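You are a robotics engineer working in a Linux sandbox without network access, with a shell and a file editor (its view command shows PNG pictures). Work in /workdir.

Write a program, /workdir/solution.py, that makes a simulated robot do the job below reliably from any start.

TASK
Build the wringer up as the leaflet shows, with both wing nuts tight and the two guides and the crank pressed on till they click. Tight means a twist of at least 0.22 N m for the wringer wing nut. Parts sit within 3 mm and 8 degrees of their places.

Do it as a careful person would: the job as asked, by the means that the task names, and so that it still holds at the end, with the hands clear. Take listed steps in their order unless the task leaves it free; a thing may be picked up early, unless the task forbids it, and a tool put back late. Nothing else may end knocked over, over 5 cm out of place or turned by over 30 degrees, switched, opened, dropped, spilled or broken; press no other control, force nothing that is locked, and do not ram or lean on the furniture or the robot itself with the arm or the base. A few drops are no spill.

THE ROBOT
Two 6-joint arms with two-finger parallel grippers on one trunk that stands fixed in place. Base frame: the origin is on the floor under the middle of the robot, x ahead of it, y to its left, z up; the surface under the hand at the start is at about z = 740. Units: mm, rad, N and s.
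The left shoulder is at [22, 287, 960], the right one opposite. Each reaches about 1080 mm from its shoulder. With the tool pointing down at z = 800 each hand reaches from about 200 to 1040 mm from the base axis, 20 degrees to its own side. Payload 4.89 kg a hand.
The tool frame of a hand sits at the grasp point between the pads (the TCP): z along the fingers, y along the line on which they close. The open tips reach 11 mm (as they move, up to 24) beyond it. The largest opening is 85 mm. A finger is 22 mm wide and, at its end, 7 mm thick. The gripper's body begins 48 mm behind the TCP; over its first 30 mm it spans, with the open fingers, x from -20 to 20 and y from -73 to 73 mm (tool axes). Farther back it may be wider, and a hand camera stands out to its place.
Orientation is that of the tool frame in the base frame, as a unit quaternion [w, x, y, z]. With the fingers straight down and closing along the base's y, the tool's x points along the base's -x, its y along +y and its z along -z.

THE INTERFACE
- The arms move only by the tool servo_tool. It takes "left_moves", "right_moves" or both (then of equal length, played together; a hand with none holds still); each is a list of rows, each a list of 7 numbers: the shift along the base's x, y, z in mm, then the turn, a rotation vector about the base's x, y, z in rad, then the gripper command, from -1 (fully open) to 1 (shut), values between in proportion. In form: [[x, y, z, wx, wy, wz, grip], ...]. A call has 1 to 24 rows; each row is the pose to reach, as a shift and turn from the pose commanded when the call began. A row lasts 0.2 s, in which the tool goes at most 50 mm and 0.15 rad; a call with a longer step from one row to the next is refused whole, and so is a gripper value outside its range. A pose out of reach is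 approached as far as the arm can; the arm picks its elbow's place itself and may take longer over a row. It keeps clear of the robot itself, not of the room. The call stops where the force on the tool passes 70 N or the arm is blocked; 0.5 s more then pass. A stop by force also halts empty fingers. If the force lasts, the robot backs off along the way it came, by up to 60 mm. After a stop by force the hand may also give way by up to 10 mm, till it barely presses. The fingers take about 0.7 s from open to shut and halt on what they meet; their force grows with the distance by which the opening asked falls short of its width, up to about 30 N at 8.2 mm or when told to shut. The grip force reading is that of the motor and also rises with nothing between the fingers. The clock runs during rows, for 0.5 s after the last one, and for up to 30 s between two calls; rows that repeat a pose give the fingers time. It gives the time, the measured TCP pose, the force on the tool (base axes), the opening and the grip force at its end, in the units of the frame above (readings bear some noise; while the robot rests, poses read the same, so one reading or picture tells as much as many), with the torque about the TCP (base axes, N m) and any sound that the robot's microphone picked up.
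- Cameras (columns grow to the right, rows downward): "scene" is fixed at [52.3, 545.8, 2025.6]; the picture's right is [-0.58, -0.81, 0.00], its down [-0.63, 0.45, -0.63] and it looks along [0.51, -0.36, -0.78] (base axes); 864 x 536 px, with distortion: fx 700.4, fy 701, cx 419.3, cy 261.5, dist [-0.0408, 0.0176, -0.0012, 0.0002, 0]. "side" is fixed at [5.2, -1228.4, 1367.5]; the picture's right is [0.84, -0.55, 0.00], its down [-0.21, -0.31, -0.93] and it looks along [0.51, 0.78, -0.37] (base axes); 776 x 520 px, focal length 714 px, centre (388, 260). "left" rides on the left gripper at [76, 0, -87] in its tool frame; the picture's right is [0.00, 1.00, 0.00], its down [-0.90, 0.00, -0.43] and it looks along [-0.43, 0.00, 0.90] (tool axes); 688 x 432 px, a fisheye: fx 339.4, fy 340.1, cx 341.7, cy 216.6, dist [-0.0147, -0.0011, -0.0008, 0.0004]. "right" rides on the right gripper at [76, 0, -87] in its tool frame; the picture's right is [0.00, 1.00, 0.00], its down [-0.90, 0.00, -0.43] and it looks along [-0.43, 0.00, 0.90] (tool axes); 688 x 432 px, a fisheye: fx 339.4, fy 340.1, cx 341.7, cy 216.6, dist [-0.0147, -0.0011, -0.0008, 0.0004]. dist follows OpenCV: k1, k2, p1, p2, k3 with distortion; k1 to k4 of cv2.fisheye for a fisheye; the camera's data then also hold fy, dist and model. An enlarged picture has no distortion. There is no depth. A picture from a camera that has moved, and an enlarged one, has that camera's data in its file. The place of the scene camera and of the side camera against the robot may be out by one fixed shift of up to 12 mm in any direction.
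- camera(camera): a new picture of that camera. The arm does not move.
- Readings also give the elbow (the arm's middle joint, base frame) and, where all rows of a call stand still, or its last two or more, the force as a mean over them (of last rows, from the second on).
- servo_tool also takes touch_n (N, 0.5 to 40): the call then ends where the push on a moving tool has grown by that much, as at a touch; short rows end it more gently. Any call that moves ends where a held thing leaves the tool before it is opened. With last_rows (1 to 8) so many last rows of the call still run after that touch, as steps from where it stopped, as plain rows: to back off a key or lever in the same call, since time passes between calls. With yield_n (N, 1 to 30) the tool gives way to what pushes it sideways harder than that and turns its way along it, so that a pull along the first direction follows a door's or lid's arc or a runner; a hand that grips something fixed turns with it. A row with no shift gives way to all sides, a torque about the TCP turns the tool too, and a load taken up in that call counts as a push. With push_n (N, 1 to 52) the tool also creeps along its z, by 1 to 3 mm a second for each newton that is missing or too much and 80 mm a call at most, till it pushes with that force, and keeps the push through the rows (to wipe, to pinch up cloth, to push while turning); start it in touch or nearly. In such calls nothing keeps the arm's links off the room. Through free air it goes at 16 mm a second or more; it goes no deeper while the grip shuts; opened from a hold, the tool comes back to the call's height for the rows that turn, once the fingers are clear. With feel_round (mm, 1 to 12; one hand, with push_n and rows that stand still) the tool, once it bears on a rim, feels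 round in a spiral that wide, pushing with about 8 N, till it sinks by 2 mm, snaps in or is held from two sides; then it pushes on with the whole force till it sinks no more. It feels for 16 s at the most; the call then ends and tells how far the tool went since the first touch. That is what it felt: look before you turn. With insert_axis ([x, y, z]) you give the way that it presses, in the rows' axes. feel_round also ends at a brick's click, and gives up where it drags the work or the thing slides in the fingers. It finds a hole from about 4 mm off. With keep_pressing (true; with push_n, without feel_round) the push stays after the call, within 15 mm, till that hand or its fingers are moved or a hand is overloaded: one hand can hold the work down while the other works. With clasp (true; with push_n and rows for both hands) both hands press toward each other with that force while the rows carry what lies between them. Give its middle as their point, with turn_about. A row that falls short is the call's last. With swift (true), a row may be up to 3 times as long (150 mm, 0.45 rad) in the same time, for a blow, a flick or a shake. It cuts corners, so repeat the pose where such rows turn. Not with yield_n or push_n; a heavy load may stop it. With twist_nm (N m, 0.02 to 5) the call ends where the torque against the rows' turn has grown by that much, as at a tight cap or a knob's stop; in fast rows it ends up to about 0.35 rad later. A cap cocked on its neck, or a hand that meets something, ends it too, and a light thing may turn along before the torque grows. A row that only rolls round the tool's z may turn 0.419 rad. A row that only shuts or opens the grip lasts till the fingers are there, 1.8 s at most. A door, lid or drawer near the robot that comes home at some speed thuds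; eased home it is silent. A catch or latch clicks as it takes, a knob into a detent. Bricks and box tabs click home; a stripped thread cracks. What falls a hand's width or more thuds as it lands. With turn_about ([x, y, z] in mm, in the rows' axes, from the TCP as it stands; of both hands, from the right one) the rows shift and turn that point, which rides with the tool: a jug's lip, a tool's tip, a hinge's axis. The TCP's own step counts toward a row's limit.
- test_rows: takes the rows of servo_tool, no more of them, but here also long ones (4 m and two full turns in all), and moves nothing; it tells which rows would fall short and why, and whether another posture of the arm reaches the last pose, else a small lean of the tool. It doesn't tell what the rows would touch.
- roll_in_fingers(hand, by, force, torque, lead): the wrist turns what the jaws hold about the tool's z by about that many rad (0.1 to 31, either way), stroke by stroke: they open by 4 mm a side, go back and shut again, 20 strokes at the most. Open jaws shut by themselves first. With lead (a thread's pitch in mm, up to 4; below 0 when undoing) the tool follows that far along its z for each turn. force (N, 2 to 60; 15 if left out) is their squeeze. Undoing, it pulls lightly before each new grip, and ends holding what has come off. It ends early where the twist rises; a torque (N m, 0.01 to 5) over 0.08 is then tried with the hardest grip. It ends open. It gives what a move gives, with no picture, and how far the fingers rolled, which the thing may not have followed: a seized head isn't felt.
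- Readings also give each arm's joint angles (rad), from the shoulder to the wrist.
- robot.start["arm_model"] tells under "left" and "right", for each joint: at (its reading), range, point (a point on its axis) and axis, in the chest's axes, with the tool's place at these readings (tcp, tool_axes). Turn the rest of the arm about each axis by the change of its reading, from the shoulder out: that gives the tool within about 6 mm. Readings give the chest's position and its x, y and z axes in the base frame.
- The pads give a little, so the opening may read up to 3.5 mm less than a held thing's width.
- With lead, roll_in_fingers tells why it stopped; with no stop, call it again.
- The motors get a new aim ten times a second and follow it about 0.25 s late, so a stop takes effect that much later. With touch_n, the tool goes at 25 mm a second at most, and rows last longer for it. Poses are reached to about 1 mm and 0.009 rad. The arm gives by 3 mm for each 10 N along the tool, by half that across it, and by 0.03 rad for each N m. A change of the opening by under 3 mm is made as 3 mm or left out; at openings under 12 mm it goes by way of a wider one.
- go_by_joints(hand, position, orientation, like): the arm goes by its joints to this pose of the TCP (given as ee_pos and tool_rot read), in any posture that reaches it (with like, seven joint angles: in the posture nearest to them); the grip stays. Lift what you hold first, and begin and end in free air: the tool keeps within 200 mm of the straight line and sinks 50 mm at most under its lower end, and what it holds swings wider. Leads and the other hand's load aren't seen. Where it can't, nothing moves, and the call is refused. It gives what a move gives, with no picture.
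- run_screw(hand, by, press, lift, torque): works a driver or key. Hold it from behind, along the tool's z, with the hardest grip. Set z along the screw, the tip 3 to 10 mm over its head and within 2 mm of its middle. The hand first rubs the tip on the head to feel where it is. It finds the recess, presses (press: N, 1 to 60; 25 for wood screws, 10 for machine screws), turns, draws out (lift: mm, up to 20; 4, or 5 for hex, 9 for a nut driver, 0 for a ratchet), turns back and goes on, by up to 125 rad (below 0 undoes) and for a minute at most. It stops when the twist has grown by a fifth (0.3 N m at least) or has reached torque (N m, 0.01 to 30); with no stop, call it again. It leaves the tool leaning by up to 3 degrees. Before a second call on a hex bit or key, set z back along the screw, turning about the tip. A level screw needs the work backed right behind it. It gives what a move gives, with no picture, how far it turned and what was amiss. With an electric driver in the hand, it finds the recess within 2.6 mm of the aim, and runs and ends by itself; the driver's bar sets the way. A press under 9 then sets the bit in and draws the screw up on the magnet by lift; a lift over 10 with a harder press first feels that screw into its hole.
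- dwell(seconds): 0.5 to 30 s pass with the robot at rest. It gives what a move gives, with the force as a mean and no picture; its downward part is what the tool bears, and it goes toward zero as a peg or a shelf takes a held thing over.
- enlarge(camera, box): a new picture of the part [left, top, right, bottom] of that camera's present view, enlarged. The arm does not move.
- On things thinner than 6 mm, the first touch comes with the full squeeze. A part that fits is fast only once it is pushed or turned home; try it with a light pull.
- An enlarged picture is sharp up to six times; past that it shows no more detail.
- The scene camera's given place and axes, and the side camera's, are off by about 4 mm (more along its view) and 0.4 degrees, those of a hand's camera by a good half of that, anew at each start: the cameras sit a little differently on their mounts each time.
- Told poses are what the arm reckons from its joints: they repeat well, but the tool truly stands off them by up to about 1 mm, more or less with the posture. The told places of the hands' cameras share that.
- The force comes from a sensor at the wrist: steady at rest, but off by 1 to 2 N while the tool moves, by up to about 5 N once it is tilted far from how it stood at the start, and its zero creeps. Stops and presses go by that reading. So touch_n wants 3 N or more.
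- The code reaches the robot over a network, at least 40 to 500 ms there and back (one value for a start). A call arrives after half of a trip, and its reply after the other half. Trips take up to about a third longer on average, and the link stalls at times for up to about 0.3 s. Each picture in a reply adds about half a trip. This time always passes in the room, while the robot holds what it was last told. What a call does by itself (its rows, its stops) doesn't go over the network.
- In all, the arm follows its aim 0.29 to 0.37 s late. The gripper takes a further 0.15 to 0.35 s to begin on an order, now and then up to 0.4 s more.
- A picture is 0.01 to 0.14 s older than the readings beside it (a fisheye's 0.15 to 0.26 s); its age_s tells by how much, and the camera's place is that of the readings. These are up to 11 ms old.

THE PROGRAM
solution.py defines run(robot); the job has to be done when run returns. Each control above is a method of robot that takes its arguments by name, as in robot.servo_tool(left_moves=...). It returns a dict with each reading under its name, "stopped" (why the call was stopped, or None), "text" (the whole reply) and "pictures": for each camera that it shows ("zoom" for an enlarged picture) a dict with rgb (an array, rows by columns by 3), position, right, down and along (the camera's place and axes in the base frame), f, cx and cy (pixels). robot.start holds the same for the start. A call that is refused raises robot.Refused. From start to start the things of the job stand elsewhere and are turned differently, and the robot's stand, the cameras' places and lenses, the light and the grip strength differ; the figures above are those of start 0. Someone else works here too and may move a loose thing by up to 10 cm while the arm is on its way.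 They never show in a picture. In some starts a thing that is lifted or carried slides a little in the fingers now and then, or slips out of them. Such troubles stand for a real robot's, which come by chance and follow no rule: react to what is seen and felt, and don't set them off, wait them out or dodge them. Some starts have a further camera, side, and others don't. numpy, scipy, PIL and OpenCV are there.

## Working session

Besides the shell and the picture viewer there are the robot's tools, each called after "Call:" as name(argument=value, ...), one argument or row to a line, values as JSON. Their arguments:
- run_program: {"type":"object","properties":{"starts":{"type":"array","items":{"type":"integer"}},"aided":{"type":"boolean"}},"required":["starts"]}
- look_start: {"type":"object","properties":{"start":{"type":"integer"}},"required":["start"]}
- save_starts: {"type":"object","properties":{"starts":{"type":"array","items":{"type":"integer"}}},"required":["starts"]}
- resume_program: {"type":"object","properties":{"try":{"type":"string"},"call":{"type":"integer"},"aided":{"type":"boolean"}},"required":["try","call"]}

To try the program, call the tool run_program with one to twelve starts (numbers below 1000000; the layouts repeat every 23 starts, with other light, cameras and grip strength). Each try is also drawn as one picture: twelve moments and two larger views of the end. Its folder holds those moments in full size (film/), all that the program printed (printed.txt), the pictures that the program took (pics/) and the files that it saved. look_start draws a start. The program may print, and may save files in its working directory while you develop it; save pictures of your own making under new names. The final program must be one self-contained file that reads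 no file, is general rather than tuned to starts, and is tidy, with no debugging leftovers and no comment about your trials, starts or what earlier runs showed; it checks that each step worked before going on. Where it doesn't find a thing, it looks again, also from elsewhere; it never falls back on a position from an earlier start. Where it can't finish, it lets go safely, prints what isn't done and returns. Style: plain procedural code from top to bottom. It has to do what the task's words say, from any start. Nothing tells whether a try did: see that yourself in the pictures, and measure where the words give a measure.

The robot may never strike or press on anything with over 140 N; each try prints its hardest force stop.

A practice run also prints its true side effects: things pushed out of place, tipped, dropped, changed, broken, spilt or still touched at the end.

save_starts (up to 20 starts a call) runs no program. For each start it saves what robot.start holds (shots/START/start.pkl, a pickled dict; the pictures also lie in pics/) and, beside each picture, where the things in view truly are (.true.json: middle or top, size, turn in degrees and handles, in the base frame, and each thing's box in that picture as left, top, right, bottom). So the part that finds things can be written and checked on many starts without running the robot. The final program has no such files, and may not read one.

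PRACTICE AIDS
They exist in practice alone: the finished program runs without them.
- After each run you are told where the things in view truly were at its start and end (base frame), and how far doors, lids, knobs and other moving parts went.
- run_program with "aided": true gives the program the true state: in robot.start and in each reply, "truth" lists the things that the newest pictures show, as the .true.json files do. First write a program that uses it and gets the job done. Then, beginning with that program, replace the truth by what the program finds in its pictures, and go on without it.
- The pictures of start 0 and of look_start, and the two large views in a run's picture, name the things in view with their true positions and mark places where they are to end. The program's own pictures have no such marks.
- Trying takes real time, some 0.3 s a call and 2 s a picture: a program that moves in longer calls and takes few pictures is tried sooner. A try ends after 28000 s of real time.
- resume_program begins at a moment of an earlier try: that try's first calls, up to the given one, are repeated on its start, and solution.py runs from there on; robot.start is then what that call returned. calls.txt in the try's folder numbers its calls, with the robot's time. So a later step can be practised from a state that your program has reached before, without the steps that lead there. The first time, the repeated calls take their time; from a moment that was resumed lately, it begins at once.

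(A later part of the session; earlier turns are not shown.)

```bash
cd /workdir; cat dev/src/01_head.py dev/src/02_shapes.py dev/src/03_reach.py
```

```text
"""Builds the hand wringer in the order of its leaflet.

The hand cameras find every part by matching its shape to the pictures. A part is picked up,
put down and taken anew until it lies well in a hand that reaches its place, and is then
fitted by sight and by touch. Lengths are in mm; a pose is a 4 x 4 matrix.
"""
import re
from functools import lru_cache
from itertools import product, takewhile
from types import SimpleNamespace as Record

import cv2
import numpy as np
from numpy.linalg import inv, norm
from scipy.ndimage import maximum_filter1d
from scipy.spatial import ConvexHull
from scipy.spatial.transform import Rotation


# ---------------------------------------------------------------- poses

def pose(axes, origin=(0, 0, 0)):
    T = np.eye(4)
    T[:3, :3], T[:3, 3] = axes, origin
    return T


def shift(x=0, y=0, z=0):
    return pose(np.eye(3), (x, y, z))


def turn(axis, degrees):
    i, j = {"x": (1, 2), "y": (2, 0), "z": (0, 1)}[axis]
    T = np.eye(4)
    T[i, i] = T[j, j] = np.cos(np.radians(degrees))
    T[j, i] = np.sin(np.radians(degrees))
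    T[i, j] = -T[j, i]
    return T


def motion(v):
    """The pose for a shift v[:3] and a rotation vector v[3:]."""
    return pose(cv2.Rodrigues(np.array(v[3:6], float))[0], v[:3])


def nudged(T, v):
    """T shifted, and turned about its own origin, along the outer axes."""
    return pose(motion(v)[:3, :3] @ T[:3, :3], T[:3, 3] + v[:3])


def between(A, B):
    """The nudge that takes A to B."""
    return np.r_[B[:3, 3] - A[:3, 3], Rotation.from_matrix(B[:3, :3] @ A[:3, :3].T).as_rotvec()]


def remoteness(A, B):
    """How far two poses are apart, for points some 100 mm from their origins."""
    return norm(between(A, B) * (1, 1, 1, 100, 100, 100))


def apply(T, points):
    return np.asarray(points, float) @ T[:3, :3].T + T[:3, 3]


def across(v, axis):
    """The part of a vector that lies across the axis."""
    return v - axis * (v @ axis)


def unit(v):
    return v / (norm(v, axis=-1, keepdims=True) + 1e-12)


# ---------------------------------------------------------------- shapes

TABLE, GREEN, WOOD, BROWN, BLACK, BRASS, STEEL, RED, CREAM, SHINY = range(10)
SIDES = (1, -1)

# The frame's axes: origin on the table between the uprights, x away from the feed board,
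# y along the rollers and away from the crank.
BASE_TOP, SLOT_FLOOR, POST_TOP, STUD_TOP = 12, 81, 203.5, 225.5
UPRIGHT_Y, STUD_X = 119, 23
PIN_X, PIN_Y, PIN_FOOT, PIN_TOP = -56, 85, 98.7, 123
AXLE_Z, AXLE_END = 95, 160


def box(x0, x1, y0, y1, z0, z1, bevel=0):
    lo, hi = np.minimum([x0, y0, z0], [x1, y1, z1]), np.maximum([x0, y0, z0], [x1, y1, z1])
    signs = np.array(list(product(SIDES, repeat=3)))
    return np.vstack([(lo + hi) / 2 + signs * ((hi - lo) / 2 - bevel * (1 - e)) for e in np.eye(3)])


def lathe(profile, x=0, y=0):
    """A round body along z, from pairs of radius and height."""
    a = np.arange(28) * 2 * np.pi / 28
    return np.vstack([np.c_[x + r * np.cos(a), y + r * np.sin(a), z + 0 * a] for r, z in profile])


def shape(*bodies):
    """A shape of convex bodies (colour, corners), with points strewn along their edges and within them.

    Shiny bodies mirror what is round them, so they aren't looked for in pictures.
    """
    corners = np.vstack([points for _, points in bodies])
    lo, hi = corners.min(0), corners.max(0)
    spacing = np.clip(norm(hi - lo) / 70, 1, 3)
    planes, hulls, rows = [], [], []
    for k, (colour, points) in enumerate(bodies):
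        hull = ConvexHull(points)
        planes.append(np.unique(hull.equations.round(5), axis=0))
        hulls.append(points[hull.vertices])
        for i, neighbours in enumerate(hull.neighbors):
            for j in neighbours[neighbours > i]:
                n1, n2 = hull.equations[[i, j], :3]
                if n1 @ n2 < 0.99999:
                    a, b = points[np.intersect1d(hull.simplices[i], hull.simplices[j])]
                    count = max(1, int(norm(b - a) / spacing))
                    rows += [np.r_[a + (b - a) * (m + 0.5) / count, unit(b - a), n1, n2, colour, k]
                             for m in range(count)]
    rows = np.array(rows)
    for k, p in enumerate(planes):
        rows = rows[(rows[:, 13] == k) | ((rows[:, :3] @ p[:, :3].T + p[:, 3]).max(1) > 0.05)]
    grid = lo + (hi - lo) * np.array(list(product(np.linspace(0.05, 0.95, 10), repeat=3)))
    within = [((grid @ p[:, :3].T + p[:, 3]).max(1) < -0.5) & (colour != SHINY) for p, (colour, _) in zip(planes, bodies)]
    sparse = rows[np.unique(rows[:, :3] // (3 * spacing), axis=0, return_index=True)[1], :3]
    return Record(planes=planes, hulls=hulls, colours=[colour for colour, _ in bodies],
                  bounds=[(hull.min(0), hull.max(0)) for hull in hulls], balls=np.c_[sparse, np.zeros(len(sparse))],
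                  corners=np.vstack(hulls), extent=(lo, hi), middle=(lo + hi) / 2, radius=norm(hi - lo) / 2,
                  points=rows[:, :3], along=rows[:, 3:6], face1=rows[:, 6:9], face2=rows[:, 9:12],
                  colour=rows[:, 12].astype(int), inner=[grid[mask] for mask in within])


def frame_shape():
    bodies = [(GREEN, box(-74.8, 59.4, -144.5, 144.5, 0, BASE_TOP, 2.55))]
    for s in SIDES:
        y0, y1 = s * UPRIGHT_Y - 10.9, s * UPRIGHT_Y + 10.9
        foot = np.vstack([box(-47.7, 47.7, y0, y1, 11, 11), box(-31, 31, y0, y1, SLOT_FLOOR, SLOT_FLOOR)])
        bodies += [(GREEN, box(k * 15.15, k * 30.85, y0, y1, SLOT_FLOOR - 1, POST_TOP, 0.5)) for k in SIDES]
        bodies += [
            (GREEN, foot),
            (GREEN, lathe([(8, BASE_TOP), (8, PIN_FOOT)], PIN_X, s * PIN_Y)),
            (STEEL, lathe([(4, PIN_FOOT), (4, PIN_TOP - 1), (3, PIN_TOP)], PIN_X, s * PIN_Y)),
            (STEEL, lathe([(3, POST_TOP), (3, STUD_TOP - 1), (2, STUD_TOP)], -s * STUD_X, s * UPRIGHT_Y))]
    return shape(*bodies)


def flanges(colour, height):
    return [(colour, box(k * 11.8, k * 15.68, s * 14.2, s * 21.33, 0, height)) for k in SIDES for s in SIDES]


def roller_shape(colour, end):
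    return shape((colour, lathe([(19, -102), (20, -101), (20, 101), (19, 102)])),
                 (STEEL, lathe([(5, -133), (6, -132), (6, -102)])),
                 (STEEL, lathe([(6, 102), (6, end - 1), (5, end)])))


def wing(side):
    outline = [(7, 2.5), (11.6, 3.6), (16.8, 10.4), (16.8, 15.4), (13.8, 18.8), (10.6, 17.8), (6.5, 9.7)]
    return BRASS, np.array([[side * x, y, z] for x, z in outline for y in (-1.6, 1.6)])


def trough_corners(*heights):
    outline = [(89.8, 22.2), (89.1, 24.7), (87.3, 26.5), (84.8, 27.2)]
    return np.array([[k * x, s * y, z] for x, y in outline for k in SIDES for s in SIDES for z in heights])


SHAPES = {
    "frame": frame_shape(),
    "trough": shape((SHINY, trough_corners(0, 21.8)), (STEEL, trough_corners(22, 23.8))),
    "axle block": shape((BROWN, box(-15.68, 15.68, -14.2, 14.2, 0, 7)), *flanges(BROWN, 57),
                        *[(BROWN, box(-15.68, 15.68, s * 7, s * 14.2, 7, 57)) for s in SIDES]),
    "cream roller": roller_shape(CREAM, AXLE_END),
    "red roller": roller_shape(RED, 133),
    "pressure block": shape((WOOD, box(-15.68, 15.68, -14.2, 14.2, 0, 29.4)), *flanges(WOOD, 29.4),
                            (SHINY, lathe([(5, 29.4), (5, 39), (3.5, 41.1)]))),
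    "spring": shape((BLACK, lathe([(8.45, 0.6), (9.45, 1.8), (9.45, 30.5), (8.45, 31.7)]))),
    "yoke": shape((GREEN, box(-107.2, 107.2, -14.4, 14.4, 0, 12, 0.5)),
                  *[(GREEN, box(s * 107.2, s * 130.9, -33.9, 33.9, 0, 12, 0.5)) for s in SIDES]),
    "wing nut": shape((BRASS, lathe([(7.8, 0), (7.3, 9.5)])), wing(1), wing(-1)),
    "wings": shape((BRASS, lathe([(11.6, 3.6), (16.8, 10.4), (16.8, 15.4), (13.8, 18.8)]))),
    "feed board": shape((WOOD, box(-103, 103, -21, 21, 0, 12, 0.5))),
    "guide": shape((BLACK, lathe([(10.8, 0), (10.8, 13.1), (8.25, 20)])),
                   (BLACK, lathe([(8.25, 20), (8.05, 25)])),
                   (BLACK, lathe([(8.05, 25), (9.45, 30), (9.75, 31.8), (8.5, 32.8)]))),
    "crank": shape((GREEN, lathe([(11.85, 0), (11.85, 24), (10.4, 26)])),
                   (GREEN, box(0, 72.2, -6.85, 6.85, 17.45, 24.8)),
                   (BROWN, lathe([(5.5, 24.8), (8.8, 32), (12.2, 68.2), (8.4, 78.9), (6.4, 79.9)], 64.9))),
    "leaflet": shape((STEEL, apply(turn("y", 30), box(0, 3, -211, 211, 0, 301)))),
    "rack": shape((WOOD, box(-61, 61, -139, 139, 0, 4)),
                  *[(WOOD, box(x - 6.6, x + 6.6, s * 107, s * 122, 4, 36)) for x in (-50.4, -23.6, 23.6, 50.4) for s in SIDES]),
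    "pad": shape((BLACK, np.array([[s * x, y, z] for s in SIDES for y in (0.05, 6.7) for x, z in
                                   [(11, -38), (11, -5.3), (10.65, -3.5), (9.6, -1.95), (8.1, -0.9), (6.25, -0.55)]]))),
    "finger": shape((BLACK, np.vstack([box(-7.5, 7.5, 7, 11.5, -30, -4), box(-9, 9, 7, 15, -50, -38)])),
                    (BLACK, np.vstack([box(-20, 20, 1, 32, -55, -40), box(-20, 20, -12, 40, -75, -75)]))),
    "palm": shape((BLACK, box(-22, 22, -40, 40, -90, -54))),
}


def thing(kind, T, views=()):
    """A thing at a pose. One that leans or lies on another keeps the pictures that show it so."""
    return Record(kind=kind, pose=T, views=list(views), sure=True, fitted=False, judged=False, needs_room=False)


def middle(item):
    return apply(item.pose, SHAPES[item.kind].middle)


def small(item):
    return SHAPES[item.kind].radius < 45


def apart(kind, A, B):
    """How far the corners of a part at A lie from those at B, at the most."""
    return norm(apply(A, SHAPES[kind].corners) - apply(B, SHAPES[kind].corners), axis=1).max()


def tip(opening):
    """How far the finger tips reach beyond the TCP."""
    return np.sqrt(57.5 ** 2 - (opening / 2 - 5.7) ** 2) - 33


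def finger_poses(opening):
    return [turn("z", a) @ shift(0, opening / 2, tip(opening)) for a in (0, 180)]


def rests(kind, *ways):
    """The ways in which a thing lies on the table: (pose, yaws that look different, how unlikely)."""
    form, found = SHAPES[kind], []
    for T, span, doubt in ways:
        x, y, _ = apply(T, form.middle)
        T = shift(-x, -y, T[2, 3] - apply(T, form.corners)[:, 2].min()) @ T
        found.append((T, np.arange(-span / 2, span / 2, 4 if form.radius > 80 else 10), doubt))
    return found


UPRIGHT, ON_SIDE, HANDLE_UP = np.eye(4), turn("x", 90), turn("y", 16.1)
RESTS = {kind: rests(kind, *ways) for kind, ways in {
    "frame": [(UPRIGHT, 96, 0)],
    "leaflet": [(UPRIGHT, 96, 0)],
    "trough": [(UPRIGHT, 180, 0)],
    "axle block": [(UPRIGHT, 180, 0), (ON_SIDE, 360, 0.05), (turn("y", 90), 360, 0.05), (turn("x", 180), 180, 0.08)],
    "cream roller": [(ON_SIDE, 360, 0.01), (shift(z=6) @ ON_SIDE, 360, 0)],
    "red roller": [(ON_SIDE, 180, 0.01), (shift(z=6) @ ON_SIDE, 180, 0)],
    "pressure block": [(UPRIGHT, 180, 0), (ON_SIDE, 360, 0.05), (turn("y", 90), 360, 0.05),
                       (turn("x", 146.7), 360, 0.08), (turn("y", 136), 360, 0.08)],
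    "spring": [(UPRIGHT, 1, 0), (ON_SIDE, 180, 0.05)],
    "yoke": [(UPRIGHT, 180, 0)],
    "wing nut": [(UPRIGHT, 180, 0), (ON_SIDE, 360, 0.03), *[(ON_SIDE @ turn("z", s * 19), 360, 0.06) for s in SIDES],
                 (turn("x", 121), 360, 0.06)],
    "feed board": [(UPRIGHT, 180, 0)],
    "guide": [(UPRIGHT, 1, 0), (turn("x", 93.5), 360, 0), (turn("x", 180), 1, 0.05)],
    "crank": [(turn("y", 1.7) @ turn("x", s * 85.7), 360, 0) for s in SIDES] + [(HANDLE_UP, 360, 0.01)],
}.items()}
ON_TABLE, LEANING = (8, 8, 0.02, 0.0003, 0.0003, 0.2), (8, 8, 3, 0.2, 0.2, 0.2)

world = Record()


# ---------------------------------------------------------------- reach and room

DOWN = turn("y", 180)
UPPER_ARM, FOREARM, WRIST_ASIDE, WRIST_AHEAD, TOOL_LENGTH = 425, 392, 134, 100, 242
STRETCH, FOREARM_RADIUS, WRIST_RADIUS = 813, 64, 42
OVER_ALL = 270


def posture(arm, T):
    """Heading, the wrist's distance and height, and the tool's pitch, sway and roll, for one pose or many."""
    x, y, z, p = np.moveaxis(T[..., :3, :], (-1, -2), (0, 1))
    wx, wy, wz = ((p - TOOL_LENGTH * z).T - arm.base).T
    heading = np.arctan2(wy, wx) + arm.side * np.arcsin(WRIST_ASIDE / np.hypot(wx, wy).clip(WRIST_ASIDE))
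    c, s = np.cos(heading), np.sin(heading)
    pitch = np.arctan2(c * z[0] + s * z[1], -z[2])
    sway = np.arcsin((c * z[1] - s * z[0]).clip(-1, 1))
    roll = np.arctan2(s * x[0] - c * x[1], c * y[1] - s * y[0])
    out, up = c * wx + s * wy - WRIST_AHEAD * np.cos(pitch), wz - WRIST_AHEAD * np.sin(pitch)
    return np.stack([np.degrees(heading), out, up, *np.degrees([pitch, sway, roll])], axis=-1)


def tool_at(arm, q):
    heading, out, up, pitch, sway, roll = q
    return (shift(*arm.base) @ turn("z", heading) @ shift(out, -arm.side * WRIST_ASIDE, up) @ turn("y", -pitch)
            @ shift(WRIST_AHEAD) @ turn("x", sway) @ shift(z=-TOOL_LENGTH) @ turn("z", roll) @ DOWN)


def strain(arm, T):
    """How awkward tool poses are for the arm; infinite where it can't take them."""
    _, out, up, pitch, sway, roll = np.moveaxis(posture(arm, T), -1, 0)
    spare = STRETCH - np.hypot(out, up)
    possible = (spare > -0.01) & (out > 220) & (abs(pitch - 8) < 62) & (abs(sway) < 56) & (abs(roll) < 168)
    cost = (1 - spare / 15).clip(0) + ((abs(roll) - 150) / 20).clip(0) + (sway / 90) ** 2 + (roll / 400) ** 2
    return np.where(possible, cost, np.inf)


def rod(a, b, radius):
    """A row of balls (x, y, z, radius) from a to b."""
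    a, b = np.array([(*a, radius), (*b, radius)])
    count = int(norm(b - a) / min(max(0.8 * radius, 4), 20)) + 1
    return a + (b - a) * np.arange(count + 1)[:, None] / count


@lru_cache(maxsize=None)
def hand_balls(opening):
    w, end = opening / 2, tip(opening)
    swing = np.radians(33) - np.arcsin((w - 5.7) / 57.5)
    inner, outer = (w + 7.5, end - 44.5), (w + 25.5, end - 51)
    knuckle = (30.6 + 31.7 * np.cos(swing), -83.6 + 31.7 * np.sin(swing))
    links = [((10.5,), (w + 0.5, end - 0.5), (w + 7, end - 0.5), 0.5),
             ((2.4, 7.3), (w + 3.75, end - 3.75), (w + 3.75, end - 36), 3.75),
             ((3,), (w + 5.5, end - 12), (w + 9, end - 36), 5),
             ((7.5,), inner, outer, 6.5), ((4.5, 13.5), inner, (13.2, -77.5), 6.5),
             ((7,), outer, knuckle, 7), ((6,), knuckle, (30.6, -83.6), 8),
             ((3, 8.5), (1, -50.5), (40, -50.5), 2.5), ((5,), (2, -58), (36, -58), 6),
             ((9,), (4, -73), (26, -77), 10), ((16,), (6, -94), (22, -94), 16)]
    quarter = np.vstack([rod((x, *a), (x, *b), radius) for xs, a, b, radius in links for x in xs])
    return np.vstack([quarter * (i, j, 1, 1) for i in SIDES for j in SIDES] + [
        rod((0, 0, -118), (0, 0, -TOOL_LENGTH - 32), 42), rod((78, 0, -102), (78, 0, -112), 20),
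        rod((40, 0, -120), (70, 0, -120), 15)] + [rod((x, -20, z), (x, 20, z), 7) for x in (-37, -48) for z in (-85, -98, -111)])


def placed_balls(T, balls):
    return np.hstack([apply(T, balls[:, :3]), balls[:, 3:]])


def arm_balls(arm, T, opening, load=None):
    """Balls that fill the forearm, the wrist, the hand and its load."""
    heading, out, up, pitch, _, _ = posture(arm, T)
    span = np.hypot(out, up)
    rise = np.arctan2(up, out) + np.arccos(min(1, (span ** 2 + UPPER_ARM ** 2 - FOREARM ** 2) / (2 * span * UPPER_ARM)))
    bend = np.array([out, -arm.side * WRIST_ASIDE, up])
    ahead = turn("y", -pitch)[:3, 0]
    elbow = (UPPER_ARM * np.cos(rise), -5 * arm.side, UPPER_ARM * np.sin(rise))
    links = np.vstack([rod(elbow, (out + 8, -5 * arm.side, up), FOREARM_RADIUS), rod((out, 0, up), bend, WRIST_RADIUS),
                       rod(bend - 25 * ahead, bend + WRIST_AHEAD * ahead, WRIST_RADIUS)])
    balls = [placed_balls(shift(*arm.base) @ turn("z", heading), links), placed_balls(T, hand_balls(round(opening)))]
    return np.vstack(balls + ([placed_balls(T @ load.grip, SHAPES[load.kind].balls)] if load else []))


def box_distance(points, lo, hi):
    distance = np.sqrt(((points - points.clip(lo[:, None], hi[:, None])) ** 2).sum(0))
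    return np.where(distance > 0, distance, -np.inf)


def gaps(balls, things, enough=30):
    """The room between each ball and the nearest of the things."""
    room = np.full(len(balls), float(enough))
    low, high = (balls[:, :3] - balls[:, 3:]).min(0), (balls[:, :3] + balls[:, 3:]).max(0)
    for item in things:
        form, centre = SHAPES[item.kind], middle(item)
        if norm(centre - centre.clip(low, high)) > form.radius + enough:
            continue
        points = item.pose[:3, :3].T @ (balls[:, :3] - item.pose[:3, 3]).T
        near = np.flatnonzero(box_distance(points, *form.extent) - balls[:, 3] < room)
        points, radii = points[:, near], balls[near, 3]
        for planes, bounds in zip(form.planes, form.bounds) if len(near) else ():
            rough = box_distance(points, *bounds) - radii
            i = np.flatnonzero(rough < room[near])
            if len(i):
                exact = (planes[:, :3] @ points[:, i] + planes[:, 3:]).max(0) - radii[i]
                room[near[i]] = np.minimum(room[near[i]], np.maximum(rough[i], exact))
    return room


def gap(item, things, enough=30):
    """The room between a thing and the nearest of these things."""
    pairs = [(item, things)] + [(other, [item]) for other in things]
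    return min(gaps(placed_balls(one.pose, SHAPES[one.kind].balls), rest, enough).min() for one, rest in pairs)


def raised(arm, T, level, load=None):
    """T lifted till hand and load are that high over the table, and drawn in as far as reach and wall ask."""
    balls = arm_balls(arm, T, 20, load)
    q = posture(arm, T)
    q[2] += max(0, world.table_z + level - (balls[:, 2] - balls[:, 3]).min())
    q[1] -= max(0, (balls[:, 0] + balls[:, 3]).max() - world.table[1, 0])
    q[1] = min(q[1], np.sqrt(STRETCH ** 2 - q[2] ** 2))
    return tool_at(arm, q)


def way_up(arm, T, level, load=None):
    """Poses from T up to that level."""
    q, top = posture(arm, T), posture(arm, raised(arm, T, level, load))
    way = [np.r_[q[0], min(q[1], np.sqrt(STRETCH ** 2 - up ** 2)), up, q[3:]] for up in np.arange(q[2] + 20, top[2] - 5, 20)]
    return [T] + [tool_at(arm, step) for step in way + [top]]


def way_off(arm, T, level, load=None):
    """The way up from a part. Where the hand leans sideways, it begins along the fingers."""
    slant = across(np.array([0, 0, 1]), T[:3, 1])
    slant = slant[:2] / slant[2] if slant[2] > 0.45 else np.zeros(2)
    return [shift(*slant * min(40, S[2, 3] - T[2, 3])) @ S for S in way_up(arm, T, level, load)]


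def room_along(arm, way, opening, things, load=None):
    return gaps(np.vstack([arm_balls(arm, T, opening, load) for T in way]), things).min()
```

```bash
cd /workdir; cat dev/src/04_vision.py dev/src/05_moves.py
```

```text
# ---------------------------------------------------------------- pictures

def camera_pose(shot):
    u, _, vt = np.linalg.svd(np.c_[shot["right"], shot["down"], shot["along"]])
    return pose(u @ vt, shot["position"])


def picture(arm, shot):
    """An enlarged picture with its pose, and its colours told against those of the table."""
    told = pose(camera_pose(shot)[:3, :3], arm.tool[:3, 3]) @ shift(*-inv(arm.mount)[:3, 3])
    rgb = cv2.GaussianBlur(shot["rgb"][..., :3].astype(np.float32), (0, 0), 1.0)
    r, g, b = np.moveaxis(np.log(rgb + 12), 2, 0)
    tint = np.dstack([(r + g + b) / 3, r - g - 0.45 * (g - b), g - b])
    some = tint[::4, ::4][rgb[::4, ::4].max(2) < 250]
    if arm.table_tint is None:
        yellowish = some[(some[:, 0] > 4.3) & (abs(some[:, 1]) < 0.1) & (some[:, 2] > 0.08)]
        table = np.median(yellowish if len(yellowish) else some, axis=0)
        if len(yellowish) > 0.15 * len(some):
            arm.table_tint = table
    else:
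        table = arm.table_tint
    for _ in range(2):
        alike = some[(abs(some - table) < (0.6, 0.045, 0.06)).all(1)]
        if len(alike) > 0.1 * len(some):
            table = np.median(alike, axis=0)
    return Record(told=told, eye=told @ arm.camera_error, f=shot["f"],
                  centre=np.array([shot["cx"], shot["cy"]]) - 0.4, size=np.array(rgb.shape[1::-1]),
                  tint=tint - table, lab=cv2.cvtColor(rgb / 255, cv2.COLOR_RGB2Lab),
                  tool=arm.tool, opening=arm.opening)


def likeness(tint, colour):
    """How well each pixel fits the colour, from 0 to 1."""
    def over(value, limit, width):
        return np.clip((value - limit) / width + 0.5, 0, 1)

    light, red, yellow = np.moveaxis(tint, -1, 0)
    if colour == GREEN:
        return over(-red, 0.17, 0.2) * over(-yellow, -0.3, 0.1)
    if colour == WOOD:
        return over(yellow + 0.7 * red, 0.09, 0.07) * over(-yellow, -0.38, 0.1) * over(-abs(red - 0.05), -0.09, 0.05)
    if colour == BROWN:
        return over(red - 0.2 * yellow, 0.105, 0.07) * over(-red, -0.45, 0.1) * over(-light, 0.2, 0.2)
    if colour == SHINY:
        return np.full_like(light, 0.7)
    if colour == BRASS:
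        return over(yellow + 0.2 * np.maximum(light, 0), 0.28, 0.2)
    if colour == RED:
        return over(red, 0.4, 0.25)
    plain = over(-abs(red), -0.095, 0.06)
    if colour == BLACK:
        grey = over(-yellow, 0.06, 0.06) * over(-light, 0.25, 0.25)
        return plain * np.maximum(grey, over(-light, 1.0, 0.3) * over(-yellow, -0.08, 0.06))
    if colour == STEEL:
        return plain * over(-yellow, 0.08, 0.08) * over(light, -1.1, 0.3)
    if colour == CREAM:
        pale = plain * over(-yellow, -0.08, 0.06) * over(light, -1.1, 0.3)
        return pale * (0.45 + 0.55 * over(0.25 * light - yellow, 0.07, 0.06))
    return plain * over(-abs(yellow), -0.09, 0.04) * over(light, -0.9, 0.2)


def project(pic, points):
    """Pixels of points that are given in the camera's axes."""
    return points[..., :2] / np.maximum(points[..., 2:], 5) * pic.f + pic.centre


def pixels(pic, points):
    return project(pic, apply(inv(pic.eye), points))


def on_level(pic, uv, z):
    """Where the rays of these pixels meet the level z."""
    uv = np.atleast_2d(uv)
    rays = np.c_[(uv - pic.centre) / pic.f, np.ones(len(uv))] @ pic.eye[:3, :3].T
    return pic.eye[:3, 3] + rays * (z - pic.eye[2, 3]) / np.minimum(rays[:, 2:], -1e-3)


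def hand_things(tool, opening):
    return [thing("palm", tool)] + [thing(kind, tool @ T) for T in finger_poses(opening) for kind in ("pad", "finger")]


def polygons(pic, item):
    """The bodies of a thing as the picture shows them: (colour, polygon), the farthest first."""
    form, T = SHAPES[item.kind], inv(pic.eye) @ item.pose
    bodies = sorted(zip(form.colours, (apply(T, hull) for hull in form.hulls)), key=lambda b: -norm(b[1].mean(0)))
    return [(colour, cv2.convexHull(project(pic, points).astype(np.float32))[:, 0])
            for colour, points in bodies if points[:, 2].max() > 5]


def fill(image, polygon, value):
    cv2.fillConvexPoly(image, np.round(polygon * 16).astype(np.int32), int(value), cv2.LINE_8, 4)


def covered(pic, items, grow=0):
    """The mask of the pixels that these things cover."""
    mask = np.zeros(pic.size[::-1], np.uint8)
    for item in items:
        for _, polygon in polygons(pic, item):
            fill(mask, polygon, 1)
    return cv2.dilate(mask, np.ones((2 * grow + 1,) * 2)) > 0


def hidden(points, eye, form):
    """Which of the points the shape hides from the eye, all in the shape's axes."""
    rays = unit(eye - points)
    out = np.zeros(len(points), bool)
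    near = np.flatnonzero(norm(np.cross(form.middle - points, rays), axis=1) < form.radius)
    for planes in form.planes if len(near) else ():
        slope = rays[near] @ planes[:, :3].T + 1e-9
        t = -(points[near] @ planes[:, :3].T + planes[:, 3] + 0.05) / slope
        leave = np.minimum(np.where(slope > 0, t, 1e9).min(1), norm(eye - points[near], axis=1))
        out[near] |= leave > np.where(slope < 0, t, 0).max(1).clip(0)
    return out


def in_view(pic, points, things):
    """Which of the points lie in the picture with none of the things before them."""
    seen = apply(inv(pic.eye), points)
    uv = project(pic, seen)
    free = (uv > 4).all(1) & (uv < pic.size - 5).all(1) & (seen[:, 2] > 20)
    for item in things:
        M = inv(item.pose)
        free[free] = ~hidden(apply(M, points[free]), apply(M, pic.eye[:3, 3]), SHAPES[item.kind])
    return free


def outline(pic, kind, T, others):
    """The visible outline of a shape at T in the camera's axes: points, pixels, outward normals, colours."""
    form = SHAPES[kind]
    sight = inv(T)[:3, 3] - form.points
    i = np.flatnonzero(((sight * form.face1).sum(1) * (sight * form.face2).sum(1) < 0) & (form.colour != SHINY))
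    i = i[in_view(pic, apply(pic.eye @ T, form.points[i]), [thing(kind, pic.eye @ T)] + others)]
    points = form.points[i]
    uv = project(pic, apply(T, points))
    normal = unit(project(pic, apply(T, points + 0.1 * form.along[i])) - uv)[:, ::-1] * (1, -1)
    outward = project(pic, apply(T, points + 0.1 * (form.face1[i] + form.face2[i]))) - uv
    return points, uv, normal * np.sign((normal * outward).sum(1))[:, None], form.colour[i]


def find_edges(pic, uv, normal, colours, reach):
    """How far along each normal the body's colour ends, and how clear that edge is."""
    gap = int(np.clip(reach.mean(), 5, 8))
    steps = np.arange(-np.ceil(reach.max()) - gap / 2, np.ceil(reach.max()) + gap / 2 + 0.1, 0.5)
    tint = lab = 0
    for aside in (-1.5, 0, 1.5):
        at = (uv + aside * normal[:, ::-1] * (1, -1))[:, None] + steps[:, None] * normal[:, None]
        at = at.astype(np.float32)
        tint = tint + cv2.remap(pic.tint, at, None, cv2.INTER_LINEAR, borderMode=cv2.BORDER_REPLICATE) / 3
        lab = lab + cv2.remap(pic.lab, at, None, cv2.INTER_LINEAR, borderMode=cv2.BORDER_REPLICATE) / 3
    like = np.zeros(tint.shape[:2])
    for colour in set(colours):
        like[colours == colour] = likeness(tint[colours == colour], colour)
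    slope = norm((lab[:, gap + 2:2 - gap] - lab[:, gap - 2:-gap - 2]) * (0.5, 1, 1), axis=2)
    inner, outer = like[:, :-2 * gap], like[:, 2 * gap:]
    merit = np.sqrt(slope) * np.maximum(inner - outer, 0.5 * np.minimum(inner, 0.5) * (colours == CREAM)[:, None])
    steps = steps[gap:-gap]
    peak = (slope >= np.roll(slope, 1, 1)) & (slope > np.roll(slope, -1, 1))
    peak[:, [0, -1]] = False
    best = (merit * peak * np.exp(-(steps / reach[:, None]) ** 2)).argmax(1).clip(1, len(steps) - 2)
    row = np.arange(len(uv))
    a, b, c = (slope[row, best + k] for k in (-1, 0, 1))
    offset = steps[best] + 0.25 * ((a - c) / (a + c - 2 * b - 1e-6)).clip(-1, 1)
    return offset, ((merit * peak)[row, best] / 0.7 - 0.2).clip(0, 1)


def adjust(sightings, spread, reaches, start=None):
    """Fits unknowns of the given spread so that outlines fall on the pictures' edges.

    A sighting is (picture, kind, function from the unknowns to the pose in the camera's axes,
    things that may hide it). Gives the unknowns and the share of the outlines that agrees.
    """
    spread = np.array(spread, float)
    x = np.zeros(len(spread)) if start is None else start.copy()
    agree = [0]
    for reach in reaches:
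        normal_matrix, pull, agree = np.eye(len(x)), -x / spread, []
        for pic, kind, placed, others in sightings:
            T = placed(x)
            points, uv, normal, colours = outline(pic, kind, T, others)
            if len(points) < 5:
                continue
            scale = pic.f / apply(T, points)[:, 2]
            span = np.minimum(reach * scale + 2, 60)
            offset, weight = find_edges(pic, uv, normal, colours, span)
            agree += list((weight > 0.2) & (abs(offset) < 1 + 0.5 * scale))
            weight = weight / (1 + (offset / (0.5 * span)) ** 2) / (1.5 + 0.3 * scale)
            J = np.array([((project(pic, apply(placed(x + 1e-3 * step), points)) - uv) * normal).sum(1) * 1e3
                          for step in np.diag(spread)]) * weight
            normal_matrix += J @ J.T
            pull = pull + J @ (offset * weight)
        x += spread * np.linalg.solve(normal_matrix, pull)
    return x, sum(agree) / max(len(agree), 20)


def refine(pics, item, others, spread, reaches=(4, 3, 2, 1.2, 0.7, 0.5), axes=np.eye(4)):
    """The pose near the thing's that fits the pictures best. The spread is along the given axes."""
    about = pose(axes[:3, :3], middle(item))
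    rest = inv(about) @ item.pose
    sightings = [(pic, item.kind, lambda x, M=inv(pic.eye) @ about: M @ motion(x) @ rest,
                  others + hand_things(pic.tool, pic.opening)) for pic in pics]
    x, agree = adjust(sightings, spread, reaches)
    return about @ motion(x) @ rest, agree


def blind_mask(pic, others):
    return covered(pic, others + hand_things(pic.tool, pic.opening), 2)


def colour_match(pic, item, others):
    """The share of the thing that is in plain view, and the share of that which has its colours."""
    form, likes = SHAPES[item.kind], []
    for colour, points in zip(form.colours, form.inner):
        points = apply(item.pose, points)
        u, v = pixels(pic, points[in_view(pic, points, others + hand_things(pic.tool, pic.opening))]).astype(int).T
        likes += list(likeness(pic.tint[v, u], colour))
    return len(likes) / sum(map(len, form.inner)), sum(likes) / max(len(likes), 1)


def match_poses(pic, kind, guesses, reach, blind):
    """Slides each guess over the picture by up to reach mm. Gives (score, pose), the best first."""
    form = SHAPES[kind]
    centre = apply(guesses[0], form.middle)
    cell = np.clip(form.radius / 24, 1, max(2.5, form.radius / 60))
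    zoom = min(1, apply(inv(pic.eye), centre)[2] / pic.f / cell)
    slack = int(reach / cell) + 2
    drawn = [[(c, (p + 0.5) * zoom - 0.5) for c, p in polygons(pic, thing(kind, T))] for T in guesses]
    every = np.vstack([p for bodies in drawn for _, p in bodies]).clip(-pic.size * zoom, 2 * pic.size * zoom)
    low = np.floor(every.min(0)) - 5
    size = (every.max(0) + 6 - low).astype(int)
    crop = np.c_[np.eye(2), slack - low]

    def shrunk(image):
        small = cv2.resize(image.astype(np.float32), None, fx=zoom, fy=zoom, interpolation=cv2.INTER_AREA)
        return cv2.warpAffine(small, crop, tuple(size + 2 * slack), flags=cv2.INTER_NEAREST)

    free = shrunk(~blind)
    like = {colour: shrunk(likeness(pic.tint, colour) * ~blind) for colour in set(form.colours)}
    found = []
    for T, bodies in zip(guesses, drawn):
        labels = np.zeros(size[::-1], np.uint8)
        for colour, polygon in bodies:
            fill(labels, polygon - low, colour)
        inside = (labels > 0).astype(np.float32)
        score = -0.7 * cv2.matchTemplate(free, inside, cv2.TM_CCORR)
        for colour in like:
            body = (labels == colour).astype(np.float32)
            rim = cv2.dilate(body, np.ones((7, 7))) * (1 - inside)
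            score += cv2.matchTemplate(like[colour], 1.7 * body - 0.7 * rim, cv2.TM_CCORR)
        _, top, _, at = cv2.minMaxLoc(score)
        old = apply(T, form.middle)
        new = on_level(pic, pixels(pic, old) + (np.array(at) - slack) / zoom, old[2])[0]
        found.append((top / max(inside.sum(), 1), shift(*(new - old)) @ T))
    return sorted(found, key=lambda entry: -entry[0])


def propped(pic, item, others):
    """The thing's pose, moved along the line of sight till it just bears on the table or on other things."""
    back = unit(pic.eye[:3, 3] - middle(item))
    for distance in range(-12, 60):
        T = shift(*back * distance) @ item.pose
        balls = placed_balls(T, SHAPES[item.kind].balls)
        if balls[:, 2].min() > world.table_z - 0.5 and gaps(balls, others, 1).min() > -1.5:
            return T
    return item.pose


def rated(pic, kind, T, others, leaning=False):
    """Fits a guess to the picture. Gives a score from 0 to 1, and the thing."""
    form = SHAPES[kind]
    wide = max(3, form.radius / 12)
    reaches = (wide, wide, wide / 2, 1.5, 1, 0.6)
    for _ in range(2 if leaning else 0):
        T, _ = refine([pic], thing(kind, propped(pic, thing(kind, T), others)), others, LEANING, reaches)
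        T = propped(pic, thing(kind, T), others)
    T, agree = refine([pic], thing(kind, T), others, ON_TABLE, reaches)
    share, match = colour_match(pic, thing(kind, T), others)
    overlap = np.mean(gaps(placed_balls(T, form.balls), others, 1) < -1)
    return (agree + match) / 2 * min(1, share / 0.7) - min(0.25, 2 * overlap), thing(kind, T, [pic] * leaning)


def best_of(*entries):
    return max(entries, key=lambda entry: entry[0], default=(0, None))


def recognise(pic, kinds, uv, reach, others):
    """The thing of one of these kinds that lies near the pixel, with its score."""
    blind = blind_mask(pic, [other for other in others if other.kind not in ("rack", "frame")])
    results = []
    for kind in kinds:
        form, found = SHAPES[kind], []
        for rest, yaws, doubt in RESTS[kind]:
            height = world.table_z + apply(rest, form.middle)[2]
            x, y, _ = on_level(pic, uv, height)[0]
            guesses = [shift(x, y, world.table_z) @ turn("z", yaw) @ rest for yaw in yaws]
            found += [(score - doubt, doubt, T) for score, T in match_poses(pic, kind, guesses, reach, blind)[:3]]
        found.sort(key=lambda entry: -entry[0])
        for score, doubt, T in found[:8]:
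            if score > max(0.15, found[0][0] - 0.2):
                T = match_poses(pic, kind, [T], reach / 2, blind)[0][1]
                score, item = rated(pic, kind, T, others)
                results.append((score - doubt, item))
    results.sort(key=lambda entry: -entry[0])
    if world.surveyed and best_of(*results)[0] < 0.75:
        for _, item in results[:5]:
            score, item = rated(pic, item.kind, item.pose, others, True)
            results.append((score - (0.15 if gap(item, others) < 5 else 0.3), item))
    return best_of(*results)


def long_end_right(pic, roller):
    """Whether the picture shows the cream roller's long axle at the end where its pose has it."""
    votes = 0
    for side in SIDES:
        line = apply(roller.pose, [(0, 0, side * z) for z in range(AXLE_END - 21, AXLE_END - 4)])
        aside = unit(np.cross(roller.pose[:3, 2], line[0] - pic.eye[:3, 3]))
        strip = line[:, None] + np.linspace(-8, 8, 17)[:, None] * aside
        if in_view(pic, strip.reshape(-1, 3), hand_things(pic.tool, pic.opening) + [world.frame]).all():
            bands = np.median(cv2.remap(pic.tint, pixels(pic, strip).astype(np.float32), None, cv2.INTER_LINEAR), axis=0)
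            votes += side * (norm(np.diff(bands, axis=0), axis=1).sum() - 0.8)
    return votes >= 0


def over_table(points):
    return ((points[..., :2] > world.table[0] + 6) & (points[..., :2] < world.table[1] - 6)).all(-1)


def patches(pic, colour, known, least):
    """Areas and middle pixels of the patches of a colour on the table that no known thing explains."""
    rows, columns = np.indices(known[::4, ::4].shape) * 4
    inside = over_table(on_level(pic, np.c_[columns.ravel(), rows.ravel()], world.table_z)).reshape(rows.shape)
    table = cv2.resize(inside.astype(np.uint8), tuple(pic.size), interpolation=cv2.INTER_NEAREST)
    mask = table & (likeness(pic.tint, colour) > 0.5) & ~known
    mask = cv2.morphologyEx(cv2.morphologyEx(mask, cv2.MORPH_OPEN, np.ones((3, 3))), cv2.MORPH_CLOSE, np.ones((5, 5)))
    found = []
    for left, top, width, height, area in cv2.connectedComponentsWithStats(mask)[2][1:]:
        uv = np.array([left + width / 2, top + height / 2])
        scale = pic.f / apply(inv(pic.eye), on_level(pic, uv, world.table_z))[0, 2]
        if area / scale ** 2 > least:
            found.append((area / scale ** 2, uv))
    return sorted(found, key=lambda entry: -entry[0])




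# ---------------------------------------------------------------- moves

class Setback(Exception):
    """A step did not work out; the part has to be looked for and tried anew."""


class DeadEnd(Setback):
    """A setback after all ways have been tried."""


def note(reply):
    """Takes over the readings of a reply."""
    for arm in world.arms:
        if arm.name + "_ee_pos" in reply:
            w, x, y, z = reply[arm.name + "_tool_rot"]
            arm.tool = pose(Rotation.from_quat([x, y, z, w]).as_matrix(), reply[arm.name + "_ee_pos"])
            arm.opening = reply[arm.name + "_opening"]
            arm.force = np.array(reply[arm.name + "_ft_force"])
            arm.torque = np.array(reply[arm.name + "_ft_torque"])
    for sound in re.findall(r"snap|click|pop", "".join(re.findall(r"heard:.*", reply["text"]))):
        world.clicked = sound != "pop"
    return reply


def play(arm, poses, bearing=False, **options):
    """Plays poses as rows, and keeps track of the pose that is commanded.

    The tool only stands near that pose, and is held off it while it bears on something.
    """
    rows = [[*map(float, between(arm.aim, T)), arm.jaws] for T in poses]
    reply = note(world.robot.servo_tool(**{arm.name + "_moves": rows}, **options))
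    world.knocks += bool(re.search("passed its limit|blocked", reply["stopped"] or ""))
    if "row's line" in (reply["stopped"] or ""):
        passed = [nudged(A, between(A, B) * share) for A, B in zip([arm.aim] + poses, poses)
                  for share in np.linspace(0, 1, 200 // len(poses))]
        arm.aim = min(passed, key=lambda T: remoteness(T, arm.tool))
    elif reply["stopped"] or "push_n" in options:
        arm.aim = arm.tool
    else:
        trust = 0 if bearing else 0.15 if remoteness(poses[-1], arm.tool) < 2.2 else 1
        arm.aim = nudged(poses[-1], trust * between(poses[-1], arm.tool))
    if arm.load and (arm.opening < max(2, arm.load.shut - 9) or "left the tool" in reply["text"]):
        kind, arm.load, world.last_seen = arm.load.kind, None, arm.tool[:3, 3]
        raise Setback(f"the {kind} slipped out of the fingers")
    return reply


def follow(arm, way, pace=1.0, **options):
    """Moves the tool through these poses till something stops it, and slowly after a knock. Gives the last reply."""
    steps, pace = [arm.aim], min(pace, 0.15) if world.knocks else pace
    for T in way:
        last, gap = steps[-1], between(steps[-1], T)
        count = int(max(norm(gap[:3]) / 46, norm(gap[3:]) / 0.135) / pace) + 1
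        steps += [nudged(last, gap * (k + 1) / count) for k in range(count)]
    reply = play(arm, steps[1:23], **options)
    if "left the tool" in reply["text"]:
        return follow(arm, steps[np.argmin([remoteness(T, arm.tool) for T in steps[:23]]):], pace, **options)
    return follow(arm, steps[23:], pace, **options) if steps[23:] and not reply["stopped"] else reply


def bring(arm, poses, pace=1.0, **options):
    """Moves the load through these poses."""
    return follow(arm, [T @ inv(arm.load.grip) for T in poses], pace, **options)


def set_jaws(arm, opening):
    arm.jaws = float(np.clip(1 - opening / 42.5, -1, 1))
    return play(arm, [arm.aim], True)


def rise(arm, level, pace=0.5):
    return follow(arm, way_up(arm, arm.tool, level, arm.load)[1:], pace)


def clear_levels(arm, line):
    """For each pose of a line, the level over which it and those before it are clear of all that is known."""
    level, levels = 20 if world.surveyed else OVER_ALL, []
    for T in line:
        while level < OVER_ALL:
            column = way_up(arm, raised(arm, T, level, arm.load), OVER_ALL, arm.load)[::2]
            if room_along(arm, column, arm.opening if arm.load else 70, world.things, arm.load) > 25:
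                break
            level += 25
        levels.append(level)
    return levels


def route(arm, goal):
    """A way to the goal that keeps clear of all that is known. A load is kept low, so that it can't fall far."""
    a, b = posture(arm, arm.tool), posture(arm, goal)
    count = int(norm((b - a) / (2.5, 40, 50, 7, 7, 7))) + 2
    line = [shift(z=-400 if arm.load else 0) @ tool_at(arm, q) for q in np.linspace(a, b, count)]
    levels = maximum_filter1d(np.minimum(clear_levels(arm, line), clear_levels(arm, line[::-1])[::-1]), 3)
    up, down = way_up(arm, arm.tool, levels[0], arm.load), way_up(arm, goal, levels[-1], arm.load)
    return up[1:-1] + [raised(arm, T, level, arm.load) for T, level in zip(line, levels)] + down[-2::-1]


def travel(arm, goal, opening=None):
    """Goes to the goal through free air, with the other arm out of the way, and sets the jaws up there."""
    for other in world.arms:
        if other is not arm:
            park(other)
    arm.parked = False
    way = route(arm, goal)
    if opening is not None and abs(opening - arm.opening) > 1.5:
        top = int(np.argmax([T[2, 3] for T in way])) + 1
        follow(arm, way[:top])
        set_jaws(arm, opening)
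        way = way[top - 1:]
    if stopped := follow(arm, way, 0.7 if arm.load else 1)["stopped"]:
        raise Setback(stopped)


def park(arm):
    if not arm.parked:
        follow(arm, route(arm, tool_at(arm, (arm.side * 45, 350, 420, 0, 0, 0))))
        arm.parked = True
```

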